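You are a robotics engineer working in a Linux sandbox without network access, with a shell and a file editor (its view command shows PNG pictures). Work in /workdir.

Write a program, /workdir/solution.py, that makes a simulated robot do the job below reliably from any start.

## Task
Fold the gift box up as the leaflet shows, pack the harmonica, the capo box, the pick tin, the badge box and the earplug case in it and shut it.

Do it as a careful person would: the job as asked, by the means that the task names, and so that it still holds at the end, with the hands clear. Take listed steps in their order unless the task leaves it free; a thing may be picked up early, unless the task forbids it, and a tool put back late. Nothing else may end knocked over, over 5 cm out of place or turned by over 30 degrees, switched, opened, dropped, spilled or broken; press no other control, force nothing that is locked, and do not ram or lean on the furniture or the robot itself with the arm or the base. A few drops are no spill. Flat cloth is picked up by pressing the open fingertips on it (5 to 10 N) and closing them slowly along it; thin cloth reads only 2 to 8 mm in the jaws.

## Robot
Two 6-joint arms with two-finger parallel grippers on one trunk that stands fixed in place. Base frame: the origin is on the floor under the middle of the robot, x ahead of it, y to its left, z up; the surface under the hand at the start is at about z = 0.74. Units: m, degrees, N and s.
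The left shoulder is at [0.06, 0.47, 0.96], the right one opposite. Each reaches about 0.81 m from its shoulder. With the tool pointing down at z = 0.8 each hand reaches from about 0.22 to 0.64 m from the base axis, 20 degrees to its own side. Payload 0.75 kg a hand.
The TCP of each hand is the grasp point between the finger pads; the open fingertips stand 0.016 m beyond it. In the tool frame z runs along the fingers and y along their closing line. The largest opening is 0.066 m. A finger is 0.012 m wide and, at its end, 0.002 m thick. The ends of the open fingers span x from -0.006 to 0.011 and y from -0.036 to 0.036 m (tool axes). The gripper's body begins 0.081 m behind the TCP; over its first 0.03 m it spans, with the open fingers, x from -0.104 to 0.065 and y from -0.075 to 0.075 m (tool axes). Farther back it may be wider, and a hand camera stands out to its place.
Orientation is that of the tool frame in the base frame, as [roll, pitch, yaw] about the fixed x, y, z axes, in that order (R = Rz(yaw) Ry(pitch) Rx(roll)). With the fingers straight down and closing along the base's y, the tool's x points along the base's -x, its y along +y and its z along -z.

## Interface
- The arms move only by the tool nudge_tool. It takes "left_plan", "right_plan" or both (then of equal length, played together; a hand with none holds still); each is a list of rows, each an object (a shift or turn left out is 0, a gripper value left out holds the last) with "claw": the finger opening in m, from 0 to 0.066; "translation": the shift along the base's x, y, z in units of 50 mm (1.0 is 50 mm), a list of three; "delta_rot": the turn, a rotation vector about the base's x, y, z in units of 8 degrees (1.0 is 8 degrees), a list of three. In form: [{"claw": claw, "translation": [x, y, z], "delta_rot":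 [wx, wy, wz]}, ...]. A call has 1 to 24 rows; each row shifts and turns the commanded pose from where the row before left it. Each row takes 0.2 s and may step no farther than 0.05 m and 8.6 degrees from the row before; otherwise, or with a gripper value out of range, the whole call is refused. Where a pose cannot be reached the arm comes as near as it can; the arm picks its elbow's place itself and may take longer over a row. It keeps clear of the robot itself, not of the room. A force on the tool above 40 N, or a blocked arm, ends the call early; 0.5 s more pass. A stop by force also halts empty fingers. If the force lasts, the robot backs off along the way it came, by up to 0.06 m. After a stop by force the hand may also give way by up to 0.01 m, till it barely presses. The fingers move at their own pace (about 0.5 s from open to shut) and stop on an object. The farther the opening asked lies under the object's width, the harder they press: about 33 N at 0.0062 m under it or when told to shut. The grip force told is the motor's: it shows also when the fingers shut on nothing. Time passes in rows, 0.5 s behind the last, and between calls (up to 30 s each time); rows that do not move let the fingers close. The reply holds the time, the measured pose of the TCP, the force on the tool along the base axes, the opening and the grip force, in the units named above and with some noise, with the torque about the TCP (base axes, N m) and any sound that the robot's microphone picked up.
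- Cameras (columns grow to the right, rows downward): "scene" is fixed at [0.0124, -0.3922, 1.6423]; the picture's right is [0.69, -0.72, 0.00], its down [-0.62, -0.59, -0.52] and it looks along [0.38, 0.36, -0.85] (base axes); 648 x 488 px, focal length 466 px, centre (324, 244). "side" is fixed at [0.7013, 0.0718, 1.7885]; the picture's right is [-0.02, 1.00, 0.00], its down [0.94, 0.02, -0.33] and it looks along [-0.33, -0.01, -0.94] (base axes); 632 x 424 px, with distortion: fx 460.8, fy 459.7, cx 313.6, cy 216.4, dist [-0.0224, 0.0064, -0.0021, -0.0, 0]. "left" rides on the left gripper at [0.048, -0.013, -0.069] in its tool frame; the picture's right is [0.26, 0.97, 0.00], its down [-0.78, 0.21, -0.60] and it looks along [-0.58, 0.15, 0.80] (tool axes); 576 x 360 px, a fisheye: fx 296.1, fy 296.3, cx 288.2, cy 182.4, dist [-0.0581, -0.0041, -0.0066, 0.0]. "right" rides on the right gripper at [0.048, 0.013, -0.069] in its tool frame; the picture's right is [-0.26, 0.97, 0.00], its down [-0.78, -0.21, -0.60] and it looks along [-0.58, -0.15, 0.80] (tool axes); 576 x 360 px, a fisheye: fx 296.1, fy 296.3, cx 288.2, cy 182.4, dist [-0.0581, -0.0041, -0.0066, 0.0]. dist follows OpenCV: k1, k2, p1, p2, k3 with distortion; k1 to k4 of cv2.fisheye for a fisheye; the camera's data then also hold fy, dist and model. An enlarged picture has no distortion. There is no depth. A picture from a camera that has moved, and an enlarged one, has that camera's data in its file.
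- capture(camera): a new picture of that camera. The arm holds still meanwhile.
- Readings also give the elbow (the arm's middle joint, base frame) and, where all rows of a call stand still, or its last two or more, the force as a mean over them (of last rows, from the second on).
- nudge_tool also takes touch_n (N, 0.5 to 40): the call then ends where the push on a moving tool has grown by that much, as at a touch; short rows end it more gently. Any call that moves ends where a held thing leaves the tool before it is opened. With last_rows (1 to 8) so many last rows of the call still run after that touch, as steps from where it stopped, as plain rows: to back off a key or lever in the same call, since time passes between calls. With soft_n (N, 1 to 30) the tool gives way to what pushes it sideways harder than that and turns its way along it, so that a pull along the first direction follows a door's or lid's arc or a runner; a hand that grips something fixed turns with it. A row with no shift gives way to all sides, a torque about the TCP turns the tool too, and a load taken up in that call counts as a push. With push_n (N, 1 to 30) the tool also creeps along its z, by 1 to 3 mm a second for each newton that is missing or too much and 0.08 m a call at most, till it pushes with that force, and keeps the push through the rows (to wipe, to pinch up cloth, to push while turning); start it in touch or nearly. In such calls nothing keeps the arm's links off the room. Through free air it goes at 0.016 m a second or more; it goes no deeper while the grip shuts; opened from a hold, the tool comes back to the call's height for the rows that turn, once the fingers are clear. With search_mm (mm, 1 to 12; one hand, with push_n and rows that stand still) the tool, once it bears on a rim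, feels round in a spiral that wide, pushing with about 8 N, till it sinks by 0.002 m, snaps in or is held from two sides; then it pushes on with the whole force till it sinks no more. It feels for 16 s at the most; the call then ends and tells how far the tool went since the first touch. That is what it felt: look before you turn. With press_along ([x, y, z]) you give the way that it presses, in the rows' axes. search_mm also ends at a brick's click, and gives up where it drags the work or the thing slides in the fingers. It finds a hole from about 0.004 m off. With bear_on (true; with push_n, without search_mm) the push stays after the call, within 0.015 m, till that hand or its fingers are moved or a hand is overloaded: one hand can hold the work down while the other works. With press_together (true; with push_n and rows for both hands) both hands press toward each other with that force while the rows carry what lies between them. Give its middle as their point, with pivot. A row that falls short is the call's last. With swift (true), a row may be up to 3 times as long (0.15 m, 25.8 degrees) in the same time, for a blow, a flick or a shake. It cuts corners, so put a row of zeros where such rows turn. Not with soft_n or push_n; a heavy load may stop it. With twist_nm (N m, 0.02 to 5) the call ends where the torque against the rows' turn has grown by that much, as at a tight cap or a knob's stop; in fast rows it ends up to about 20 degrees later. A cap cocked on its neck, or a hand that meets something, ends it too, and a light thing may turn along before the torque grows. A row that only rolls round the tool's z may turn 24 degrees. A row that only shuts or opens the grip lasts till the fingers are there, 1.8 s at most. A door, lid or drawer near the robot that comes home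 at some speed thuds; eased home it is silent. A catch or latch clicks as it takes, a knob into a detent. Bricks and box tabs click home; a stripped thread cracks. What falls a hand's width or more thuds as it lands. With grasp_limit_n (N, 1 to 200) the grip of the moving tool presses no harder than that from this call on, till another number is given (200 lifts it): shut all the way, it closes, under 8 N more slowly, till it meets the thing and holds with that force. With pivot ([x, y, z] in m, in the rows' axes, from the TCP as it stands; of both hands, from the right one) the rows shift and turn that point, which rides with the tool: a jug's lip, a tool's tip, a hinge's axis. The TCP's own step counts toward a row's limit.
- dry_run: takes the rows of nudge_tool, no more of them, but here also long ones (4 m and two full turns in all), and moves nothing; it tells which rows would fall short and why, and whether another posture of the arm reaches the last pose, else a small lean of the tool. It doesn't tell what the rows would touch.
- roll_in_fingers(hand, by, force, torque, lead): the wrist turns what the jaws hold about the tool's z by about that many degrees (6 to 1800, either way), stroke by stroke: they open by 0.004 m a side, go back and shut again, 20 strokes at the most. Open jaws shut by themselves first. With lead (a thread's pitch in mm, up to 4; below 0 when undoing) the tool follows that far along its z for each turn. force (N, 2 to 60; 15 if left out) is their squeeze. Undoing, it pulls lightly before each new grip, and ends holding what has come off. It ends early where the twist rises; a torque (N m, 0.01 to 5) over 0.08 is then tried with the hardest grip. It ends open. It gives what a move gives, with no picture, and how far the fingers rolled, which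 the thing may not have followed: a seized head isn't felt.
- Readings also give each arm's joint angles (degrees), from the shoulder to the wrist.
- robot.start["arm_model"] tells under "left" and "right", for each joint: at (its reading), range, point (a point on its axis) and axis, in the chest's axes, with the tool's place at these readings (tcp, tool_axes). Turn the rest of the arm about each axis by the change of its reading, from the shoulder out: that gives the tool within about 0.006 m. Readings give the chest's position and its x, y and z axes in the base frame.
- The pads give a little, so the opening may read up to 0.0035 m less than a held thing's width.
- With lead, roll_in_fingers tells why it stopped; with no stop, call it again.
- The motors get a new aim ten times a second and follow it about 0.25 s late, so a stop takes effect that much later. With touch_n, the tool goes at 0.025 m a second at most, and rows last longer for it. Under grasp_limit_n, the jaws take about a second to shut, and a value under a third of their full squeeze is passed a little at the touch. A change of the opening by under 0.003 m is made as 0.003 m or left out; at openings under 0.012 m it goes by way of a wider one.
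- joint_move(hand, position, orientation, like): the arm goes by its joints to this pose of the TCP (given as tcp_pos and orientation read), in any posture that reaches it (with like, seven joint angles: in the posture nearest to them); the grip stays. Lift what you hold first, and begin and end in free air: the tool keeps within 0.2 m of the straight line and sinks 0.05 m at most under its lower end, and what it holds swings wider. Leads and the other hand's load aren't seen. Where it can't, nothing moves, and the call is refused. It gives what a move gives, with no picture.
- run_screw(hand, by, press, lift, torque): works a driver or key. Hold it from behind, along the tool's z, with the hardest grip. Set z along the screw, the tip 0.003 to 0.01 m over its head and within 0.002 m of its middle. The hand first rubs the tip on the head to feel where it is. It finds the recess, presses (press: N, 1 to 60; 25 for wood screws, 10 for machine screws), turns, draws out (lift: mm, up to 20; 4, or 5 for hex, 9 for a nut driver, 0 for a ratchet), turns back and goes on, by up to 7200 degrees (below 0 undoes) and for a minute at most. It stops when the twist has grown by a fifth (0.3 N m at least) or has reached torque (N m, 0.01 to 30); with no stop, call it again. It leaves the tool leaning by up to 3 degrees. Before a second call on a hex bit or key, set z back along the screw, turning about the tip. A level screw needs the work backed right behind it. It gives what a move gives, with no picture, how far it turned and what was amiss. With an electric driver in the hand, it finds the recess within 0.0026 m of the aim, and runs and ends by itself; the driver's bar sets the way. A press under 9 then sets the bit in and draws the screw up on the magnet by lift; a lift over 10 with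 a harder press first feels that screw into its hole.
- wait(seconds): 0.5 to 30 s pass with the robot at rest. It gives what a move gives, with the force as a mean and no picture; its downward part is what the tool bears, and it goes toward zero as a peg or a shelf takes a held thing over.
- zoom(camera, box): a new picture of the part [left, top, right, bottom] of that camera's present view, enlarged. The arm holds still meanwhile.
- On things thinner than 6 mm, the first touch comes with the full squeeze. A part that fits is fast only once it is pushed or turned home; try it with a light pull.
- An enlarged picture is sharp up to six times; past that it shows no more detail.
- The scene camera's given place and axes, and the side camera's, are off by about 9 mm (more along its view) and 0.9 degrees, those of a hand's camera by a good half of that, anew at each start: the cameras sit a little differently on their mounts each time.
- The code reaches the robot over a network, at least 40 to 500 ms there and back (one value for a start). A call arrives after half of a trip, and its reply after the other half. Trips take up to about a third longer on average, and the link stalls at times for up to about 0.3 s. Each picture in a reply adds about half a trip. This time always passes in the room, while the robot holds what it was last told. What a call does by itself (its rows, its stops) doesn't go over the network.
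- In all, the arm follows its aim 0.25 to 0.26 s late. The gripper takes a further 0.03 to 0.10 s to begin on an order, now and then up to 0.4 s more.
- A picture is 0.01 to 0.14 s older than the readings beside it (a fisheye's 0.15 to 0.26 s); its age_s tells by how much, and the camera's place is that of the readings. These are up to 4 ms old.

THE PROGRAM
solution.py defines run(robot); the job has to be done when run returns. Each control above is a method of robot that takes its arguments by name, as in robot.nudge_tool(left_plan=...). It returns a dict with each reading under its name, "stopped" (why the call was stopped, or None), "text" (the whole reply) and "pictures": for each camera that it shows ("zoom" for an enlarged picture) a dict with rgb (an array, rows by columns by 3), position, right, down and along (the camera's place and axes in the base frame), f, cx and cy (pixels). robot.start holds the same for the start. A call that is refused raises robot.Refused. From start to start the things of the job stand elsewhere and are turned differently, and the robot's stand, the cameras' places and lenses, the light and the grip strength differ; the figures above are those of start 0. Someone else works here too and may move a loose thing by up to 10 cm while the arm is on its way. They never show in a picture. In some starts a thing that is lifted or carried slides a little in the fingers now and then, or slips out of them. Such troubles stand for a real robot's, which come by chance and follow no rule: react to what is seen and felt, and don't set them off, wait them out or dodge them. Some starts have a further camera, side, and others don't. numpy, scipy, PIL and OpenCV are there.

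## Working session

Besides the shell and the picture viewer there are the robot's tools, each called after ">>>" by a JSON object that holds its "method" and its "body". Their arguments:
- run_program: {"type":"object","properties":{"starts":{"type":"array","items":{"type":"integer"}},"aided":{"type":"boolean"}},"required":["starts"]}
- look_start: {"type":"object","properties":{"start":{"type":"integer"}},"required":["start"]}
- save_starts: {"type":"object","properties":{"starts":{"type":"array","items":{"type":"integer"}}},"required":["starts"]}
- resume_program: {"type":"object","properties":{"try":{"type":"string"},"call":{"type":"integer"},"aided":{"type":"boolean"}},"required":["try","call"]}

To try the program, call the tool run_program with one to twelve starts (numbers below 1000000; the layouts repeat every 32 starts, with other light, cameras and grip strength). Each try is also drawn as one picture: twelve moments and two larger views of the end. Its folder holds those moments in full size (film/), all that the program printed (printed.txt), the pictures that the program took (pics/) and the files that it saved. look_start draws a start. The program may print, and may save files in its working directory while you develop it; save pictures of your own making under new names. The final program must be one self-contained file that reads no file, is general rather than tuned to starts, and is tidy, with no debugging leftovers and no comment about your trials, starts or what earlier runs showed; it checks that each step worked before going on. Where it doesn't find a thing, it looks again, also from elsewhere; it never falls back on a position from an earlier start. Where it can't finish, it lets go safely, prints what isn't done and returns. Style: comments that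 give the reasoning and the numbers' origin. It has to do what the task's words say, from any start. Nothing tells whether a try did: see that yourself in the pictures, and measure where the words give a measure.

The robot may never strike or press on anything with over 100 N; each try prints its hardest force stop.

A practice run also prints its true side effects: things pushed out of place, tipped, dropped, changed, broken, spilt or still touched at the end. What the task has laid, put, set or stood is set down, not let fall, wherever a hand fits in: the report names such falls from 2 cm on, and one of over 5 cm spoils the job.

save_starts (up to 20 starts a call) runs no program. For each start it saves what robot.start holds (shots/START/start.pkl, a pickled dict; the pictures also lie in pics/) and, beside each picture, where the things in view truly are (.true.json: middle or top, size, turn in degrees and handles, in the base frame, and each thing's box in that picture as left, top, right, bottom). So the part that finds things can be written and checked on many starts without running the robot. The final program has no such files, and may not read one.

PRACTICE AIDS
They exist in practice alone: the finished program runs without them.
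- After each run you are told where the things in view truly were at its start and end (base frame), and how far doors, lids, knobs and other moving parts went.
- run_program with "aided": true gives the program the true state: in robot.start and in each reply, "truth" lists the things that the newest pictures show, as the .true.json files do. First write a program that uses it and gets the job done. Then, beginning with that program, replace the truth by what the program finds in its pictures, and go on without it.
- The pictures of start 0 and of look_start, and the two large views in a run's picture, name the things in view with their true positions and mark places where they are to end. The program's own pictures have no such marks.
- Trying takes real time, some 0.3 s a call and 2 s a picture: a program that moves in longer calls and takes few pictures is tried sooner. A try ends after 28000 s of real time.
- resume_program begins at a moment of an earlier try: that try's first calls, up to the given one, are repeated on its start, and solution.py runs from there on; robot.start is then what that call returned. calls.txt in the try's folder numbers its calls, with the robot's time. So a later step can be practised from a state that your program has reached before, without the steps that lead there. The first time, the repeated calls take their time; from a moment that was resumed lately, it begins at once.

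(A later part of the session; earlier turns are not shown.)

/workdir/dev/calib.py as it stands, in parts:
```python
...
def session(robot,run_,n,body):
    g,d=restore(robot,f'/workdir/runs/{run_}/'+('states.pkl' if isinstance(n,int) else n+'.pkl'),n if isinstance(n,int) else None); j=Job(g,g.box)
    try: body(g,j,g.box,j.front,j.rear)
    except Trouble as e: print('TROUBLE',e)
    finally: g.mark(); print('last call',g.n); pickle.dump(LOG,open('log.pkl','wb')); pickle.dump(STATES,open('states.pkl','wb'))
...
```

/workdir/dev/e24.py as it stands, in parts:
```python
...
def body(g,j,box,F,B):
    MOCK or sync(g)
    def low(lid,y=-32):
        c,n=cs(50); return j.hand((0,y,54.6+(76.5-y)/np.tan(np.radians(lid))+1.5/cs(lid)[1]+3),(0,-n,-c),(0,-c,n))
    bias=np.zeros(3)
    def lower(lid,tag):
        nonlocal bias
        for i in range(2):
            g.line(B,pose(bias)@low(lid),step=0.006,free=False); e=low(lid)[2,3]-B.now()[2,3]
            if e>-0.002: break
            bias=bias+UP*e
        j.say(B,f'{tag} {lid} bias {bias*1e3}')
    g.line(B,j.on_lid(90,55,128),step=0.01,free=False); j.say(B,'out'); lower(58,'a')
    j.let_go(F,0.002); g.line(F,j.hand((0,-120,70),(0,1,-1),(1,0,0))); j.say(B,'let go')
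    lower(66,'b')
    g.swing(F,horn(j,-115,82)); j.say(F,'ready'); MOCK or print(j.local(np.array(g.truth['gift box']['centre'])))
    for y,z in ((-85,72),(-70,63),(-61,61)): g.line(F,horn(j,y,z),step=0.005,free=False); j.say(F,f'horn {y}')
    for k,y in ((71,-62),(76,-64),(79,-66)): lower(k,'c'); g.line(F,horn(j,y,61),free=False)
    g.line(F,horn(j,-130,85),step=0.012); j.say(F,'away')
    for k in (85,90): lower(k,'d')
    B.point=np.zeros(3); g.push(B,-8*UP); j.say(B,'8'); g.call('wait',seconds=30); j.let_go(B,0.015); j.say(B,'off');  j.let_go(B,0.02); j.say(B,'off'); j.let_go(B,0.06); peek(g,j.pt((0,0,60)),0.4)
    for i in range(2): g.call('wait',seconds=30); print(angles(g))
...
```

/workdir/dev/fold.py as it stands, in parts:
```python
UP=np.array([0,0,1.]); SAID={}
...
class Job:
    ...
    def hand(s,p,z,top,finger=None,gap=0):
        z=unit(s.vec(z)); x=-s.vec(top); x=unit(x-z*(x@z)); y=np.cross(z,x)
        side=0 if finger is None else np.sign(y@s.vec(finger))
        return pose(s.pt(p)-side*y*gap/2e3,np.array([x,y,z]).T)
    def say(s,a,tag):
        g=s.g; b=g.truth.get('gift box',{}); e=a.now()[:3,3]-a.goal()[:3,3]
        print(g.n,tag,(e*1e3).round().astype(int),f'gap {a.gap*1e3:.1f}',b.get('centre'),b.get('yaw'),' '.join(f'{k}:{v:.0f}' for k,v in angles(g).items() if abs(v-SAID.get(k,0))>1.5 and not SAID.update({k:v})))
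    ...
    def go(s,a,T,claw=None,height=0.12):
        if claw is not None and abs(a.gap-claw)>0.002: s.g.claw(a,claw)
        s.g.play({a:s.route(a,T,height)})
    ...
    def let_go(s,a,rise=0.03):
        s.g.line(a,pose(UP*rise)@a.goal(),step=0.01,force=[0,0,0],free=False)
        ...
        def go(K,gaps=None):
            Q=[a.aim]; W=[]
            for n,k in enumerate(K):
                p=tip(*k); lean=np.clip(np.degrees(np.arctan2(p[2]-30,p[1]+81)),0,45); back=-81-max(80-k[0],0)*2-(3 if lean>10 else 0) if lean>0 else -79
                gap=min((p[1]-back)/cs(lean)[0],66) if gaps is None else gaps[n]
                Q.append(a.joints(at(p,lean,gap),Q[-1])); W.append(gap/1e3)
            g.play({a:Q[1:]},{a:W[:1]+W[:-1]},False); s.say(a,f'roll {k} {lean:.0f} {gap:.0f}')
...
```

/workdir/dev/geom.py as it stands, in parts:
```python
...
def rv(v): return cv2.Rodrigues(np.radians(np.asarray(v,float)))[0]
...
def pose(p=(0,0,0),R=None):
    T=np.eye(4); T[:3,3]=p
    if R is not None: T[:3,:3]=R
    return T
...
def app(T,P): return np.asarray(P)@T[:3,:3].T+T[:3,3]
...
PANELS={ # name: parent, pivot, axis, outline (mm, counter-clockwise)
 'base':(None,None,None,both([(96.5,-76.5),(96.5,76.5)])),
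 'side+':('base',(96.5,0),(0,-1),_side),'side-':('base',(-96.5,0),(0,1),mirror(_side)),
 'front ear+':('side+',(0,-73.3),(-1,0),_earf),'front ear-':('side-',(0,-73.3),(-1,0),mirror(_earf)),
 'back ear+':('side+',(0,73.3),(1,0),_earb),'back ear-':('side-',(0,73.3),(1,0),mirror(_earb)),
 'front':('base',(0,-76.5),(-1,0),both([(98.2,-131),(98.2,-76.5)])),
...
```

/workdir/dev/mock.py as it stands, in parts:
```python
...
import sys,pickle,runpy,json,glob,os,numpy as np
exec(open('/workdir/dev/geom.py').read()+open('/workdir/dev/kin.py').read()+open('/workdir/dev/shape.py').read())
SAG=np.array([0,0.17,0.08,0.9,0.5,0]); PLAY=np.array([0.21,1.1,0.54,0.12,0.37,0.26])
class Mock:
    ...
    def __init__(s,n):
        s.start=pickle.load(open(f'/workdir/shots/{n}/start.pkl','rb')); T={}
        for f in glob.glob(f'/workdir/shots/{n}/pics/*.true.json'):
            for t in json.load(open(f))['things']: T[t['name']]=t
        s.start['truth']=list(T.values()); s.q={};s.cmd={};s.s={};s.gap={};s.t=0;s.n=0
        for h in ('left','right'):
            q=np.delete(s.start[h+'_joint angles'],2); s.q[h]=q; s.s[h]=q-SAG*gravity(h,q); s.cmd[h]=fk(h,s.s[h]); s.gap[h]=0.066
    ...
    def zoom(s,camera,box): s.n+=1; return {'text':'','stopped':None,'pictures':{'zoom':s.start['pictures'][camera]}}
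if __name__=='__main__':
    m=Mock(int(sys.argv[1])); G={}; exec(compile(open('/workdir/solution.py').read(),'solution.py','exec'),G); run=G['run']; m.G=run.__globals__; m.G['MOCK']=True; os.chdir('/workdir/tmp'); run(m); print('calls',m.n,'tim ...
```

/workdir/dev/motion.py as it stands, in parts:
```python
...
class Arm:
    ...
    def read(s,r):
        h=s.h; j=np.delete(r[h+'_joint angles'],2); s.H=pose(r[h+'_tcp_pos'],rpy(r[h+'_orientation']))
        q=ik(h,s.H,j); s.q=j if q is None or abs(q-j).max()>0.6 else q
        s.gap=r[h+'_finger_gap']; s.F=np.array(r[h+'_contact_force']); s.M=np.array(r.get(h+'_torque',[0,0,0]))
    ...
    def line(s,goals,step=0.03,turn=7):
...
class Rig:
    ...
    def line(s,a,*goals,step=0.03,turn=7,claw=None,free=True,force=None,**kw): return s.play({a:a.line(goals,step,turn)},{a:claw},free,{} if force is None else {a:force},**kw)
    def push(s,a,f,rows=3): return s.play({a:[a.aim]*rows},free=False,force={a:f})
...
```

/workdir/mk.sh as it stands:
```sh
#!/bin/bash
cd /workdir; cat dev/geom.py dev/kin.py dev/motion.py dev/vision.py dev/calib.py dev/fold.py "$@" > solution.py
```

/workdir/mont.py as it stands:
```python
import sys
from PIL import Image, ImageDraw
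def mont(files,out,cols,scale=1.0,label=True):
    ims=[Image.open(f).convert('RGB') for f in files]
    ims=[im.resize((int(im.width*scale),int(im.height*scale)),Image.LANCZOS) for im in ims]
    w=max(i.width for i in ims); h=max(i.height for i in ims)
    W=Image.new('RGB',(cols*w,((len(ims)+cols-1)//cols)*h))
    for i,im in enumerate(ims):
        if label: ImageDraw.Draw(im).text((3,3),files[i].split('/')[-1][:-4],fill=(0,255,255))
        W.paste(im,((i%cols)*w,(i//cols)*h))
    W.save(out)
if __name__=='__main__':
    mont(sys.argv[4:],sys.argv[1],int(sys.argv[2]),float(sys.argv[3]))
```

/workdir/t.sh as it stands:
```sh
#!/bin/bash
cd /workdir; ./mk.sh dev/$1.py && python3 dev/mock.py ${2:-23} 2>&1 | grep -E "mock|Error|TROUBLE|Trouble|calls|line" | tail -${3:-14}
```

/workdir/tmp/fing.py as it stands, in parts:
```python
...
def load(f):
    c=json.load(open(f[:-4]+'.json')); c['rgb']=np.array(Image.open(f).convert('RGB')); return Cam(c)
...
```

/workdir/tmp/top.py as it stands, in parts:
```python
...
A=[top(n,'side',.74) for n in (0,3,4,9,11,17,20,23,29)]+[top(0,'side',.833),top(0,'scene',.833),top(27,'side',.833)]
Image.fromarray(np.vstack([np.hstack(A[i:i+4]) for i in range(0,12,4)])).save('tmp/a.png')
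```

```bash
cd /workdir; for r in 043 044 045 046 047; do echo "# $r"; cut -c1-170 runs/${r}_start23/printed.txt; done; ls -la --time-style=full-iso runs | tail -5
```

```text
# 043
pressed 143.6 [-22. -20.  20.] [-6.  4.  9.]
free 78.8 [11. 14. -5.] [-1.  1.  1.]
pressed 143.5 [-18. -17.  19.] [-7.  4.  8.]
held 151.8 [-8. -6. 10.] [-1.  3.  3.]
free 90.6 [11. 13. -6.] [ 0.  1. -0.]
pressed 148.1 [-19. -17.  14.] [-3.  2.  5.]
free 90.6 [10. 13. -5.] [-1.  3.  0.]
later 90.5 [ 4.  6. -4.] [-2.  3.  3.]
pressed 143.1 [10.  1. 19.] [18. -1. 20.]
free 80.5 [-18. -13.   1.] [-0.  0.  1.]
pressed 144.1 [ 8. -0. 19.] [17. -0. 19.]
held 161.3 [ 4. -2. 11.] [11.  0.  9.]
free 96.5 [-18. -14.   2.] [-1.  1.  1.]
pressed 160.5 [ 5. -0. 21.] [12.  3. 18.]
free 96.5 [-19. -14.   1.] [-0.  2. -0.]
later 96.5 [-5. -4.  1.] [ 2.  1. -1.]
last call 185
# 044
189 relocate [3.3 0.6 0.2] sd [1.1 0.8 0.3] 231 243 off truth [ 2.8 -3.6] -0.1 {'side-': 92, 'side+': 96, 'inner': 31, 'front ear-': -22, 'front ear+': -43}
192 ear gripped [-2 -1 -5] gap 2.0 [0.395, -0.062, 0.742] -5.0 inner wall:30 -front ear:-15 -back ear:-22 -side:88 +back ear:-43
194 ear over [1 1 0] gap 2.8 [0.395, -0.064, 0.742] -4.0 -front ear:143 -back ear:-22 -side:79 +back ear:-43 +side:96
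196 ear back [ 0 -1 -1] gap 12.0 [0.395, -0.064, 0.742] -4.0 inner wall:30 -front ear:84 -back ear:-22 -side:86 +back ear:-43
198 ear free [ 1 -2 -1] gap 30.0 [0.395, -0.064, 0.742] -4.0 inner wall:30 -front ear:83 -back ear:-22 -side:86 +back ear:-43
201 ear gripped [ 2 -2  0] gap 2.0 [0.395, -0.064, 0.742] -4.0 inner wall:30 +front ear:-14 -back ear:-22 +back ear:-43 +side:88
203 ear over [0 1 0] gap 2.0 [0.395, -0.064, 0.741] -4.0 inner wall:30 +front ear:145 -back ear:-22 +back ear:-43 +side:86
205 ear back [ 0  1 -1] gap 12.0 [0.395, -0.064, 0.741] -4.0 inner wall:30 +front ear:84 -back ear:-22 +back ear:-43 +side:92
207 ear free [ 1 -1 -2] gap 30.0 [0.395, -0.064, 0.741] -4.0 inner wall:30 +front ear:84 -back ear:-22 +back ear:-43 +side:92
215 relocate [-2.6  2.   1.4] sd [1.3 0.8 0.2] 161 181 off truth [ 2.9 -3.7] 0.3 {'inner': 31}
219 roll [35. 11. 55. 33.] 45 0 [ 1 -2 -1] gap 0.0 [0.393, -0.06, 0.741] -3.0 inner wall:59 wall top:11 front wall:32 +front ear:85 -front ear:83 -side:86 +back ear:-43 +
220 roll (35, 11, 55, 33) 45 66 [0 1 0] gap 65.6 [0.393, -0.06, 0.741] -3.0 inner wall:53 wall top:9 front wall:39 +front ear:86 -front ear:83 -side:86 +back ear:-43 +sid
221 roll [50. 12. 57. 33.] 45 63 [ 1 -1 -1] gap 65.8 [0.393, -0.06, 0.741] -3.0 inner wall:52 wall top:9 front wall:55 +front ear:87 -front ear:84 -side:85 +back ear:-43 
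222 roll [64. 13. 60. 33.] 45 53 [2 0 0] gap 55.6 [0.393, -0.06, 0.741] -3.0 inner wall:50 wall top:8 front wall:73 +front ear:88 -front ear:87 -side:85 +back ear:-43 +si
223 roll [74. 15. 65. 33.] 45 48 [2 1 1] gap 50.0 [0.393, -0.06, 0.741] -3.0 inner wall:53 wall top:9 front wall:84 +front ear:89 -front ear:89 -side:85 +back ear:-43 +si
224 roll [80. 20. 72. 33.] 45 45 [2 1 2] gap 47.4 [0.393, -0.06, 0.741] -3.0 inner wall:61 wall top:12 front wall:90 +front ear:90 -front ear:91 -side:85 +back ear:-43 +s
225 roll [83. 26. 82. 34.] 37 46 [4 2 6] gap 47.2 [0.393, -0.06, 0.741] -3.0 inner wall:78 wall top:14 front wall:90 +front ear:90 -front ear:91 -side:85 +back ear:-43 +s
226 roll [84. 33. 93. 36.] 22 40 [3 3 4] gap 41.2 [0.393, -0.06, 0.741] -3.0 inner wall:103 wall top:13 front wall:90 +front ear:90 -front ear:90 -side:85 +back ear:-43 +
227 roll [ 85.  42. 106.  39.] 0 27 [3 3 5] gap 29.0 [0.393, -0.06, 0.741] -3.0 inner wall:127 wall top:12 front wall:90 +front ear:90 -front ear:90 -side:85 +back ear:-4
228 roll [ 86.  52. 118.  42.] 0 16 [3 4 8] gap 20.6 [0.393, -0.06, 0.741] -3.0 inner wall:126 wall top:31 front wall:90 +front ear:90 -front ear:90 -side:86 +back ear:-4
229 roll [ 88.  60. 119.  42.] 0 10 [4 3 6] gap 12.8 [0.393, -0.06, 0.741] -3.0 inner wall:123 wall top:49 front wall:90 +front ear:90 -front ear:90 -side:87 +back ear:-4
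230 pinched [3 1 5] gap 9.2 [0.393, -0.06, 0.741] -3.0 inner wall:122 wall top:56 front wall:90 +front ear:90 -front ear:90 -side:88 +back ear:-43 +side:89
231 down [5 0 8] gap 9.0 [0.393, -0.06, 0.741] -3.0 inner wall:120 wall top:59 front wall:90 +front ear:90 -front ear:90 -side:88 +back ear:-43 +side:89
last call 232
# 045
233 leant [1 0 1] gap 8.6 [0.393, -0.06, 0.741] -3.0 inner wall:120 wall top:60 front wall:90 +front ear:90 -front ear:90 -side:88 +back ear:-43 +side:89
pinch at [  4.04 -71.29  13.41]
237 over [0 0 0] gap 0.0 [0.393, -0.058, 0.742] -3.0 inner wall:119 wall top:60 front wall:90 +front ear:90 -front ear:90 -back ear:-22 -side:88 +side:89
238 on [-1 -1  2] gap 0.0 [0.393, -0.058, 0.742] -3.0 inner wall:119 wall top:60 front wall:90 +front ear:90 -front ear:90 -back ear:-22 -side:88 +side:89
239 push 10 [ 1. -4.  9.] [-64.8 -70.2  59.5] [ 0 -2  1] gap 0.0 [0.393, -0.058, 0.742] -3.0 inner wall:119 wall top:60 front wall:90 +front ear:90 -front ear:90 -back ea
240 push 16 [-2.  7. 14.] [-64.8 -70.1  59.4] [ 0 -2  0] gap 0.0 [0.393, -0.058, 0.741] -3.0 inner wall:119 wall top:60 front wall:90 +front ear:90 -front ear:90 -back ea
241 push 22 [-0.  6. 19.] [-64.9 -69.4  59.2] [ 0 -1  0] gap 0.0 [0.393, -0.058, 0.741] -3.0 inner wall:119 wall top:61 front wall:90 +front ear:90 -front ear:90 -back ea
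242 push 28 [ 2. -4. 21.] [-64.9 -69.2  59.1] [ 0 -1  0] gap 0.0 [0.393, -0.058, 0.741] -3.0 inner wall:118 wall top:62 front wall:90 +front ear:90 -front ear:90 -back ea
245 off [ 1 -1  1] gap 0.0 [0.393, -0.058, 0.741] -3.0 inner wall:118 wall top:62 front wall:90 +front ear:90 -front ear:90 -back ear:-22 -side:88 +side:89
246 open [3 1 1] gap 29.8 [0.393, -0.068, 0.742] -3.0 inner wall:106 wall top:48 front wall:88 +front ear:90 -front ear:90 -back ear:-22 -side:88 +side:89
247 free [ 2 -1 -2] gap 30.0 [0.393, -0.074, 0.794] -4.0 inner wall:106 wall top:48 front wall:88 +front ear:90 -front ear:90 -back ear:-22 -side:88 +side:89
last call 248
# 046
244 limit 10 11.2 [-65.  -69.1  58.8] [ 2. -4. 22.] [2 2 1] gap 8.6 [0.393, -0.058, 0.741] -3.0 inner wall:117 wall top:62 front wall:90 +front ear:90 -back ear:-22 -side
245 limit 6 12.3 [-65.  -69.   58.7] [ 3. -3. 22.] [2 2 1] gap 8.6 [0.393, -0.058, 0.741] -3.0 inner wall:117 wall top:63 front wall:90 +front ear:90 -back ear:-22 -side:
246 limit 4 11.2 [-65.  -69.   58.7] [ 3. -4. 23.] [2 2 1] gap 8.6 [0.393, -0.058, 0.741] -3.0 inner wall:116 wall top:64 front wall:90 +front ear:90 -back ear:-22 -side:
247 13 [-65.  -68.6  58.4] [ 2. -4. 22.] [2 1 1] gap 12.8 [0.393, -0.058, 0.741] -3.0 inner wall:109 wall top:69 front wall:90 +front ear:90 -back ear:-22 -side:88 +back 
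248 12N [-65.  -68.5  58.3] [ 3. -3. 22.] [3 2 1] gap 10.0 [0.393, -0.059, 0.741] -3.0 inner wall:109 wall top:69 front wall:90 +front ear:90 -back ear:-22 -side:88 +back
249 33N [-65.1 -68.4  57.7] [ 1. -3. 23.] [2 1 1] gap 8.4 [0.393, -0.059, 0.741] -3.0 inner wall:107 wall top:74 front wall:90 +front ear:90 -back ear:-22 -side:88 +back 
251 off [ 2 -1 -2] gap 0.0 [0.393, -0.058, 0.741] -3.0 inner wall:107 wall top:74 front wall:90 +front ear:90 -back ear:-22 -side:88 +back ear:-42 +side:89
252 open [2 1 0] gap 14.8 [0.393, -0.061, 0.742] -3.0 inner wall:111 wall top:62 front wall:90 +front ear:90 -back ear:-22 -side:88 +back ear:-42 +side:89
253 open [3 1 0] gap 65.6 [0.394, -0.062, 0.742] -3.0 inner wall:71 wall top:41 front wall:57 +front ear:87 -back ear:-22 -side:89 +back ear:-42 +side:89
254 free [ 3 -1 -2] gap 65.6 [0.394, -0.058, 0.742] -3.0 inner wall:71 wall top:41 front wall:52 +front ear:86 -back ear:-22 -side:89 +back ear:-42 +side:89
last call 255
# 047
250 !! ['heard: click, click']
250 13 [-65.1 -67.8  57.2] [ 2. -4. 24.] [3 1 0] gap 13.4 [0.393, -0.059, 0.741] -3.0 inner wall:99 wall top:80 front wall:90 -front ear:90 -back ear:-22 -side:89 +back e
251 w [-65.2 -67.8  57.1] [ 2. -5. 22.] [3 1 0] gap 13.4 [0.393, -0.058, 0.741] -3.0 inner wall:99 wall top:80 front wall:90 -front ear:90 -back ear:-22 -side:89 +back ea
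252 push 32 [-65.2 -67.6  57. ] [ 2. -8. 25.] [3 1 0] gap 13.4 [0.393, -0.058, 0.741] -3.0 inner wall:97 wall top:82 front wall:90 -front ear:90 -back ear:-22 -side:89 +b
253 w [-65.1 -67.2  56.4] [ 2. -5. 24.] [ 3  1 -1] gap 13.4 [0.393, -0.058, 0.741] -3.0 inner wall:94 wall top:86 front wall:90 -front ear:90 -back ear:-22 -side:89 +back
254 push 36 [-65.2 -66.9  56. ] [ 2. -5. 25.] [ 3  1 -1] gap 13.4 [0.393, -0.058, 0.741] -3.0 inner wall:91 wall top:89 front wall:91 -front ear:90 -back ear:-22 -side:89
255 w [-65.2 -66.8  55.8] [ 3. -7. 25.] [ 3  0 -1] gap 13.4 [0.393, -0.058, 0.741] -3.0 inner wall:89 wall top:91 front wall:90 -front ear:90 -back ear:-22 -side:89 +back
256 push 40 [-65.3 -66.7  56. ] [  7. -18.  27.] [ 3  0 -1] gap 13.4 [0.393, -0.058, 0.741] -3.0 inner wall:88 wall top:92 front wall:91 -front ear:90 -back ear:-22 -side
257 w [-65.4 -66.5  55.7] [  7. -17.  27.] [ 2  0 -1] gap 13.4 [0.393, -0.058, 0.741] -3.0 inner wall:86 wall top:94 front wall:91 -front ear:90 -back ear:-22 -side:90 +b
258 !! ['stopped in row 3 (left hand): the force on the tool passed its limit at 40 N (the readings are from after the ']
TROUBLE stopped in row 3 (left hand): the force on the tool passed its limit at 40 N (the readings are from after the stop); the commanded pose is now the measured one
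last call 258
drwxr-xr-x  4 agent agent 4096 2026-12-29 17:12:24.382294676 +0000 053_start23
drwxr-xr-x  4 agent agent 4096 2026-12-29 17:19:38.906310557 +0000 054_start23
drwxr-xr-x  4 agent agent 4096 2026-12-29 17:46:28.726369395 +0000 055_start23
drwxr-xr-x  4 agent agent 4096 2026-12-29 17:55:46.190389770 +0000 056_start23
drwxr-xr-x  4 agent agent 4096 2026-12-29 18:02:57.214405523 +0000 057_start23
```

```bash
cd /workdir; cat > tmp/lay.py <<'E'
import glob,json,numpy as np,cv2
exec(open('dev/geom.py').read())
def things(n):
    T={}
    for f in glob.glob(f'shots/{n}/pics/*.true.json'):
        for t in json.load(open(f))['things']: T[t['name']]=t
    return T
if __name__=='__main__':
  S=0.3; W=int(1200*S); H=int(620*S); im=np.full((H*8,W*4,3),255,np.uint8)
  for n in range(32):
    T=things(n); o=np.array([(n%4)*W,(n//4)*H])
    px=lambda P:(np.c_[(600-P[:,1]*1e3)*S,(780-P[:,0]*1e3)*S]+o).astype(np.int32)
    b=T['gift box']
    for M,col in ((pose([*b['centre'][:2],0],rv([0,0,b['yaw']])),(60,60,220)),(pose([0.39,-0.02,0]),None)):
        for k,p in PANELS.items():
            P=px(app(M,np.c_[np.array(p[3])/1e3,np.zeros(len(p[3]))]))
            cv2.fillPoly(im,[P],col) if col else cv2.polylines(im,[P],True,(0,0,0))
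    for k,col in (('harmonica',(120,120,120)),('capo box',(0,160,0)),('pick tin',(0,200,220)),('badge box',(220,60,0)),('earplug case',(0,120,255))):
        if k not in T: print(n,'no',k); continue
        t=T[k]; l,w=t['size'][:2]; cv2.fillPoly(im,[px(app(pose([*t['centre'][:2],0],rv([0,0,t['yaw']])),np.array([[l,w,0],[l,-w,0],[-l,-w,0],[-l,w,0]])/2))],col)
    cv2.putText(im,str(n),tuple(o+[5,20]),0,0.6,(0,0,0),2); cv2.rectangle(im,tuple(o),tuple(o+[W,H]),(200,200,200))
  cv2.imwrite('tmp/a.png',im); print({k:v for k,v in T.items() if k in('harmonica','earplug case')})
E
python3 tmp/lay.py
```

```text
{'harmonica': {'name': 'harmonica', 'centre': [0.667, -0.312, 0.75], 'size': [0.102, 0.027, 0.02], 'yaw': -120.0, 'tilt': 0, 'foot_top_z': [0.74, 0.76], 'box': [60, 205, 72, 217]}, 'earplug case': {'name': 'earplug case', 'centre': [0.672, 0.319, 0.75], 'size': [0.042, 0.042, 0.02], 'yaw': 12.0, 'tilt': 0, 'foot_top_z': [0.74, 0.76], 'box': [356, 240, 381, 263]}}
```

View /workdir/tmp/a.png

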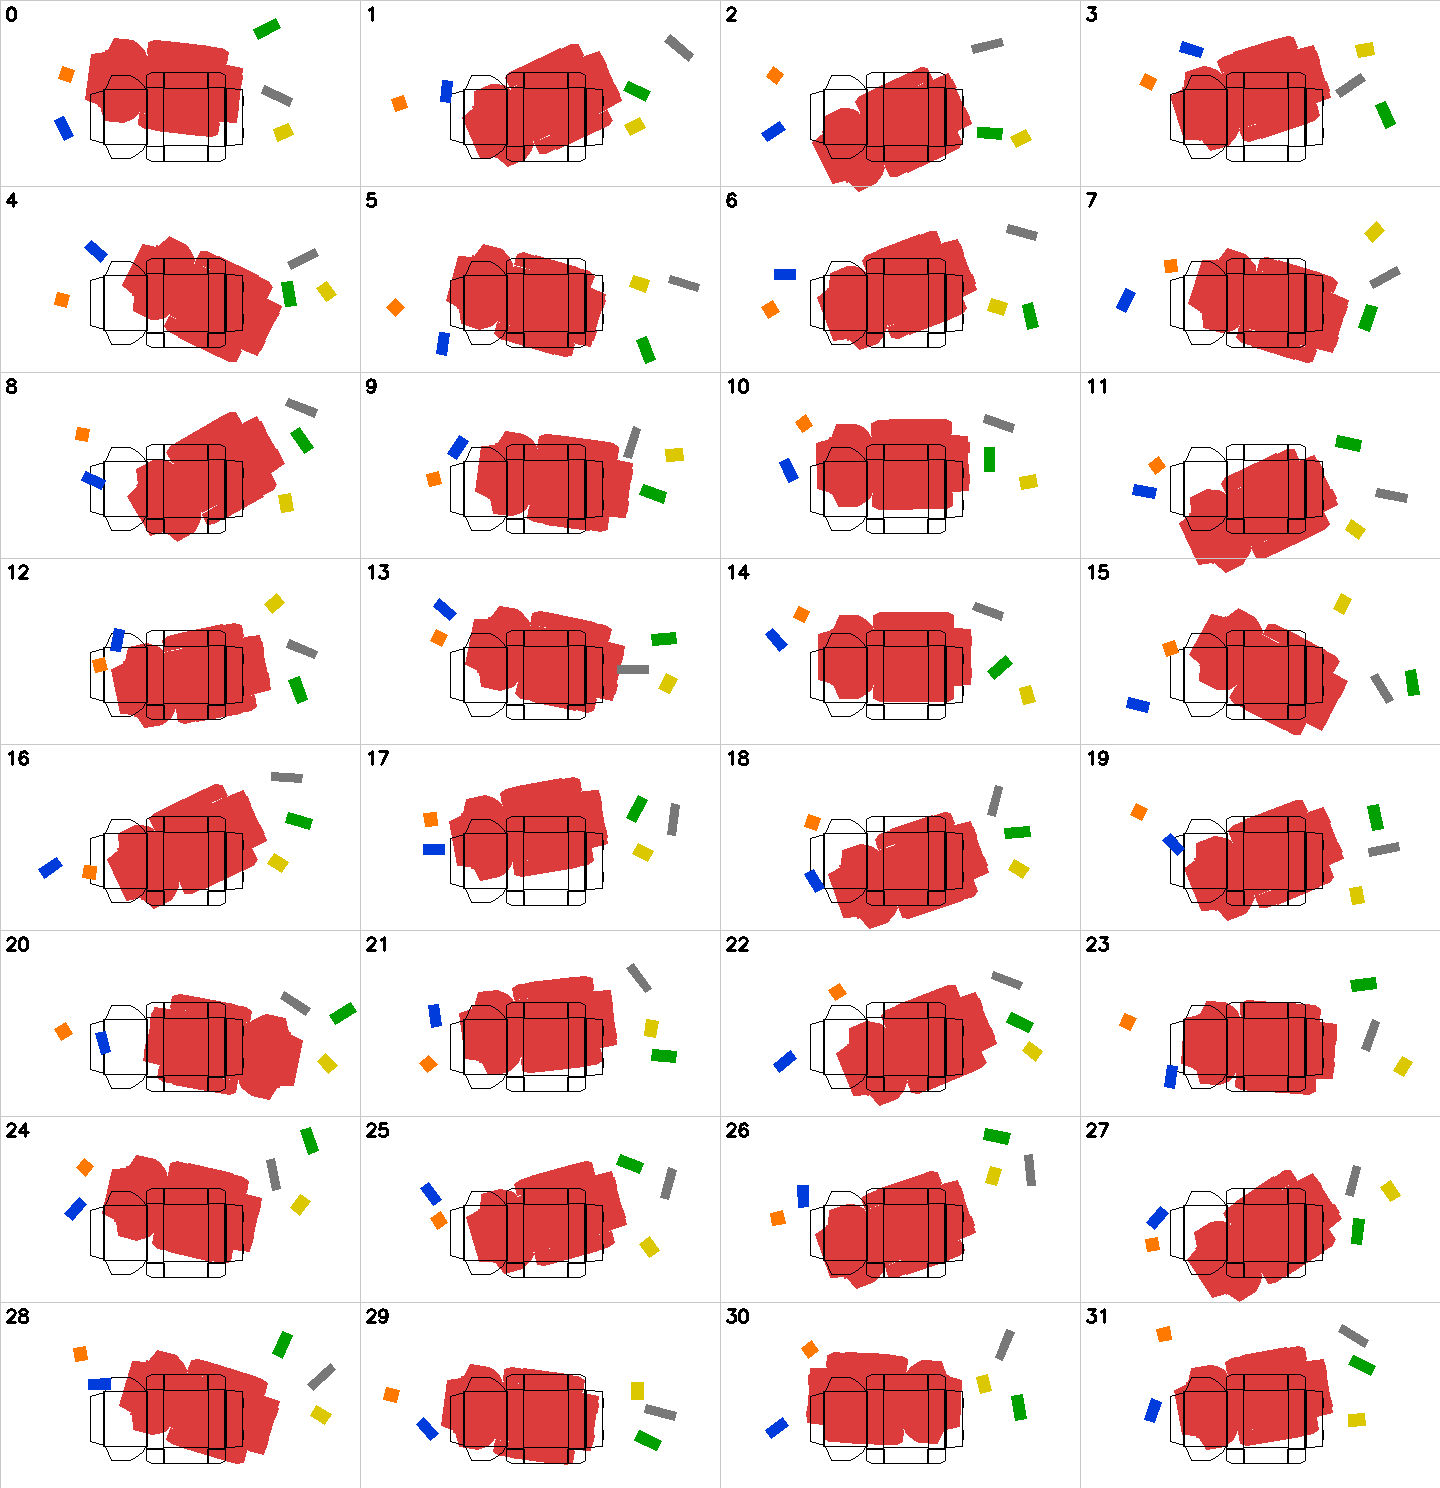

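```bash
cd /workdir; cat > dev/e25.py <<'E'
def body(g,j,box,F,B):
    for claw,N,z in ((0.066,8,(0,0,-1)),(0,8,(0,0.5,-1))):
        p=np.array([0,0,0.]); j.go(F,j.hand(p+[0,0,12],z,(1,0,0)),claw=claw)
        g.line(F,j.hand(p+[0,0,2],z,(1,0,0)),step=0.005,free=False); F.point=np.zeros(3); g.push(F,-N*UP); j.say(F,'pressed')
        for d in (-15,-30): g.line(F,j.hand(p+[0,d,2],z,(1,0,0)),step=0.005,free=False); j.say(F,f'{d}')
        j.let_go(F)
def run(robot): session(robot,'008_start23','cal',body)
E
./t.sh e25 23 20
```

```text
calls 13 time 17.900000000000002
```

>>> {"method": "resume_program", "body": {"try": "008_start23", "call": 46, "aided": true}}

```text
start 23: the program ran to its end; ended at 89 s after 13 calls; force stops 0; side effects: none; picture: runs/058_start23/film.png
truly, at the start (base frame, m): gift box middle [0.388, -0.06, 0.741], turned -4.0 degrees; harmonica middle [0.428, -0.369, 0.75], turned -20.0 degrees; gift box inside top [0.388, -0.059, 0.743], turned -4.0 degrees; capo box middle [0.598, -0.346, 0.75], turned 98.0 degrees; pick tin middle [0.325, -0.477, 0.749], turned 149.0 degrees; badge box middle [0.291, 0.298, 0.749], turned 172.0 degrees; earplug case middle [0.473, 0.441, 0.75], turned -24.0 degrees; gift box inner wall middle [0.375, -0.222, 0.741], turned to -0.0 degrees (shut 90.0, open 0.0); gift box wall top middle [0.378, -0.193, 0.741], turned to -0.0 degrees (shut 90.0, open 0.0); gift box front wall middle [0.38, -0.163, 0.741], turned to -0.0 degrees (shut 90.0, open 0.0); gift box right front ear middle [0.503, -0.172, 0.741], turned to -0.0 degrees (shut 90.0, open 0.0); gift box left front ear middle [0.257, -0.153, 0.741], turned to -0.0 degrees (shut 90.0, open 0.0); gift box left back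 ear middle [0.273, 0.051, 0.741], turned to 0.0 degrees (shut 90.0, open 0.0); gift box left lid wing middle [0.291, 0.152, 0.741], turned to 0.0 degrees (shut 90.0, open 0.0); gift box left side middle [0.265, -0.051, 0.741], turned to 0.0 degrees (shut 90.0, open 0.0); gift box back wall middle [0.395, 0.043, 0.741], turned to -0.0 degrees (shut 90.0, open 0.0)
truly, at the end (base frame, m): gift box middle [0.374, -0.116, 0.742], turned -5.0 degrees; harmonica middle [0.428, -0.369, 0.75], turned -20.0 degrees; gift box inside top [0.374, -0.114, 0.743], turned -5.0 degrees; capo box middle [0.598, -0.346, 0.75], turned 98.0 degrees; pick tin middle [0.325, -0.477, 0.749], turned 149.0 degrees; badge box middle [0.291, 0.298, 0.749], turned 172.0 degrees; earplug case middle [0.473, 0.441, 0.75], turned -24.0 degrees; gift box back wall middle [0.383, -0.013, 0.742], turned to -0.0 degrees (shut 90.0, open 0.0); gift box right side middle [0.497, -0.126, 0.742], turned to 0.0 degrees (shut 90.0, open 0.0); gift box front wall middle [0.365, -0.219, 0.742], turned to 0.0 degrees (shut 90.0, open 0.0); gift box left side middle [0.251, -0.105, 0.742], turned to 0.0 degrees (shut 90.0, open 0.0); gift box right back ear middle [0.505, -0.024, 0.742], turned to 0.0 degrees (shut 90.0, open 0.0); gift box wall top middle [0.363, -0.248, 0.742], turned to 0.0 degrees (shut 90.0, open 0.0); gift box left back ear middle [0.26, -0.003, 0.742], turned to 0.0 degrees (shut 90.0, open 0.0); gift box right front ear middle [0.488, -0.228, 0.742], turned to 0.0 degrees (shut 90.0, open 0.0); gift box left front ear middle [0.243, -0.208, 0.742], turned to 0.0 degrees (shut 90.0, open 0.0)
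truly, parts that move: gift box inner wall turns from 90 (shut) to 0 (open) degrees: -0 at the start, -0 to -0 on the way, 0 at the end; gift box wall top turns from 90 (shut) to 0 (open) degrees: -0 at the start, -0 to -0 on the way, 0 at the end; gift box front wall turns from 90 (shut) to 0 (open) degrees: -0 at the start, -0 to -0 on the way, 0 at the end; gift box right front ear turns from 90 (shut) to 0 (open) degrees: -0 at the start, -0 to -0 on the way, 0 at the end; gift box left front ear turns from 90 (shut) to 0 (open) degrees: -0 at the start, -0 to -0 on the way, 0 at the end; gift box left back ear turns from 90 (shut) to 0 (open) degrees: 0 at the start, 0 to 0 on the way, 0 at the end; gift box left lid wing turns from 90 (shut) to 0 (open) degrees: 0 at the start, 0 to 0 on the way, 0 at the end; gift box left side turns from 90 (shut) to 0 (open) degrees: 0 at the start, 0 to 0 on the way, 0 at the end
49 pressed [-1  1  2] gap 65.6 [0.388, -0.06, 0.741] -4.0 
50 -15 [-1 10  2] gap 64.8 [0.387, -0.065, 0.741] -4.0 
51 -30 [-2 12  2] gap 64.8 [0.385, -0.078, 0.741] -4.0 
56 pressed [3 3 2] gap 0.0 [0.383, -0.086, 0.741] -4.0 
57 -15 [-2  7  2] gap 0.0 [0.378, -0.096, 0.741] -4.0 
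58 -30 [-3  8  2] gap 0.0 [0.376, -0.109, 0.741] -5.0 
last call 59
```

```bash
cd /workdir; python3 mont.py tmp/a.png 3 0.8 $(for n in 1 9 14 20 24 30; do ls shots/$n/pics/*scene.png; done); python3 - <<'E'
import pickle,numpy as np
for n in range(32):
    s=pickle.load(open(f'shots/{n}/start.pkl','rb')); print(n,' '.join(f"{k}:{np.round(p['position'],2).tolist()},{p['rgb'].shape[1]},f{p['f']:.0f}" for k,p in s['pictures'].items() if k in('scene','side')))
E
```

```text
0 scene:[0.01, -0.39, 1.64],648,f466 side:[0.7, 0.07, 1.79],632,f461
1 scene:[0.15, 0.71, 1.56],648,f550 side:[0.51, 0.12, 1.9],632,f420
2 scene:[0.22, -0.79, 1.43],648,f475 side:[0.14, 0.24, 1.83],632,f468
3 scene:[0.83, 0.45, 1.58],648,f523 side:[0.21, -0.05, 1.78],632,f487
4 scene:[0.11, -0.81, 1.44],648,f491 side:[0.14, -0.29, 1.82],632,f453
5 scene:[0.59, 0.55, 1.73],648,f492 side:[0.06, -0.11, 1.87],632,f521
6 scene:[0.33, -0.78, 1.44],648,f544 side:[0.09, 0.12, 1.79],632,f454
7 scene:[0.16, -0.49, 1.68],648,f496 side:[0.13, 0.15, 1.81],632,f515
8 scene:[0.71, 0.4, 1.66],648,f435 side:[0.18, 0.02, 1.82],632,f528
9 scene:[0.67, -0.64, 1.53],648,f464 side:[-0.03, -0.08, 2.1],632,f558
10 scene:[0.2, 0.67, 1.47],648,f554 side:[0.74, 0.08, 1.75],632,f422
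11 scene:[0.12, -0.83, 1.37],648,f492 side:[0.12, 0.21, 1.79],632,f509
12 scene:[0.17, -0.79, 1.34],648,f585 side:[0.21, -0.01, 1.74],632,f494
13 scene:[0.36, 0.87, 1.8],648,f657 side:[-0.01, 0.05, 2.1],632,f558
14 scene:[0.46, 0.82, 1.48],648,f586 side:[0.19, -0.04, 1.9],632,f558
15 scene:[0.18, 0.74, 1.49],648,f450 side:[0.05, 0.31, 2.17],632,f519
16 scene:[0.23, 0.7, 1.56],648,f470 side:[-0.02, 0.29, 2.13],632,f558
17 scene:[0.12, -0.91, 1.76],648,f652 side:[0.29, -0.08, 1.81],632,f558
18 scene:[0.17, 0.62, 1.45],648,f570 side:[-0.04, -0.1, 2.07],632,f558
19 scene:[0.15, 1.31, 1.98],648,f670 side:[-0.1, -0.11, 2.14],632,f558
20 scene:[0.27, -0.86, 1.5],648,f438 side:[0.34, -0.0, 2.25],632,f558
21 scene:[0.59, 0.72, 1.46],648,f563 side:[0.0, -0.01, 1.78],632,f504
22 scene:[-0.18, 0.55, 1.94],648,f670 side:[0.19, -0.04, 1.86],632,f508
23 scene:[-0.49, 0.89, 2.14],648,f670 side:[0.18, -0.07, 1.89],632,f478
24 scene:[-0.05, 1.32, 1.73],648,f670 side:[0.19, 0.03, 1.79],632,f533
25 scene:[0.3, -0.7, 1.56],648,f475 side:[0.26, -0.04, 1.84],632,f433
26 scene:[0.38, -0.66, 1.55],648,f440 side:[0.35, 0.04, 1.82],632,f449
27 scene:[0.28, 0.69, 1.52],648,f474 side:[0.5, -0.01, 1.86],632,f462
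28 scene:[0.02, -0.47, 1.68],648,f505 side:[0.15, 0.13, 1.8],632,f456
29 scene:[0.52, 0.68, 1.61],648,f428 side:[0.06, -0.12, 2.16],632,f558
30 scene:[0.27, -0.76, 1.34],648,f491 side:[0.25, -0.09, 1.79],632,f460
31 scene:[0.21, -0.88, 1.79],648,f670 side:[0.22, 0.02, 1.8],632,f501
```

View /workdir/tmp/a.png

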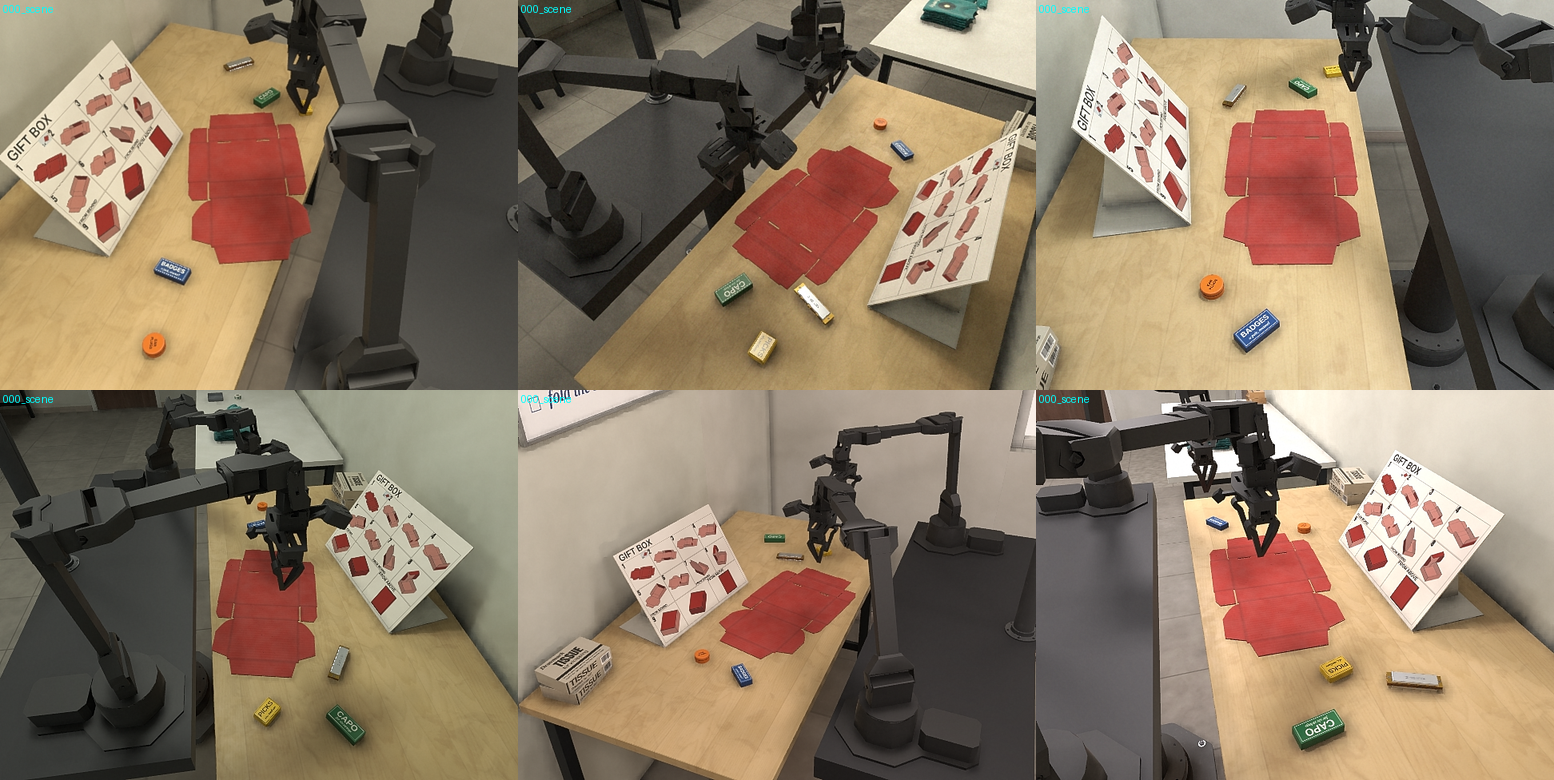

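```bash
cd /workdir; python3 mont.py tmp/a.png 3 0.9 $(for n in 1 5 9 14 20 24; do ls shots/$n/pics/*right.png; done) $(for n in 1 9 24; do ls shots/$n/pics/*left.png; done); python3 - <<'E'
import pickle,numpy as np
for n in (1,5,9,14,20,24):
    s=pickle.load(open(f'shots/{n}/start.pkl','rb')); print(n,s['left_tcp_pos'],s['left_orientation'],s['right_tcp_pos'],s['right_orientation'],list(s['pictures']))
E
```

```text
1 [0.2843, 0.0609, 1.075] [179.3, -0.4, 179.9] [0.3481, -0.2314, 0.9928] [-179.7, -0.4, -180.0] ['scene', 'right', 'left', 'side']
5 [0.2854, 0.0525, 1.0507] [179.3, -0.4, -180.0] [0.3774, -0.1802, 1.0104] [-179.5, -0.5, 180.0] ['scene', 'right', 'left', 'side']
9 [0.3492, 0.0598, 1.0075] [179.3, -0.4, 179.9] [0.356, -0.2805, 1.0322] [-179.6, -0.5, 180.0] ['scene', 'right', 'left', 'side']
14 [0.3471, 0.0719, 1.0295] [179.3, -0.4, 179.9] [0.3982, -0.2542, 1.0361] [-179.7, -0.5, -180.0] ['scene', 'right', 'left', 'side']
20 [0.3537, 0.0274, 1.02] [179.3, -0.5, 179.9] [0.3734, -0.3757, 1.0709] [-179.9, -0.4, -179.9] ['scene', 'right', 'left', 'side']
24 [0.3461, 0.0767, 1.0107] [179.3, -0.4, 179.9] [0.3773, -0.2507, 1.0345] [-179.6, -0.5, 180.0] ['scene', 'right', 'left', 'side']
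```

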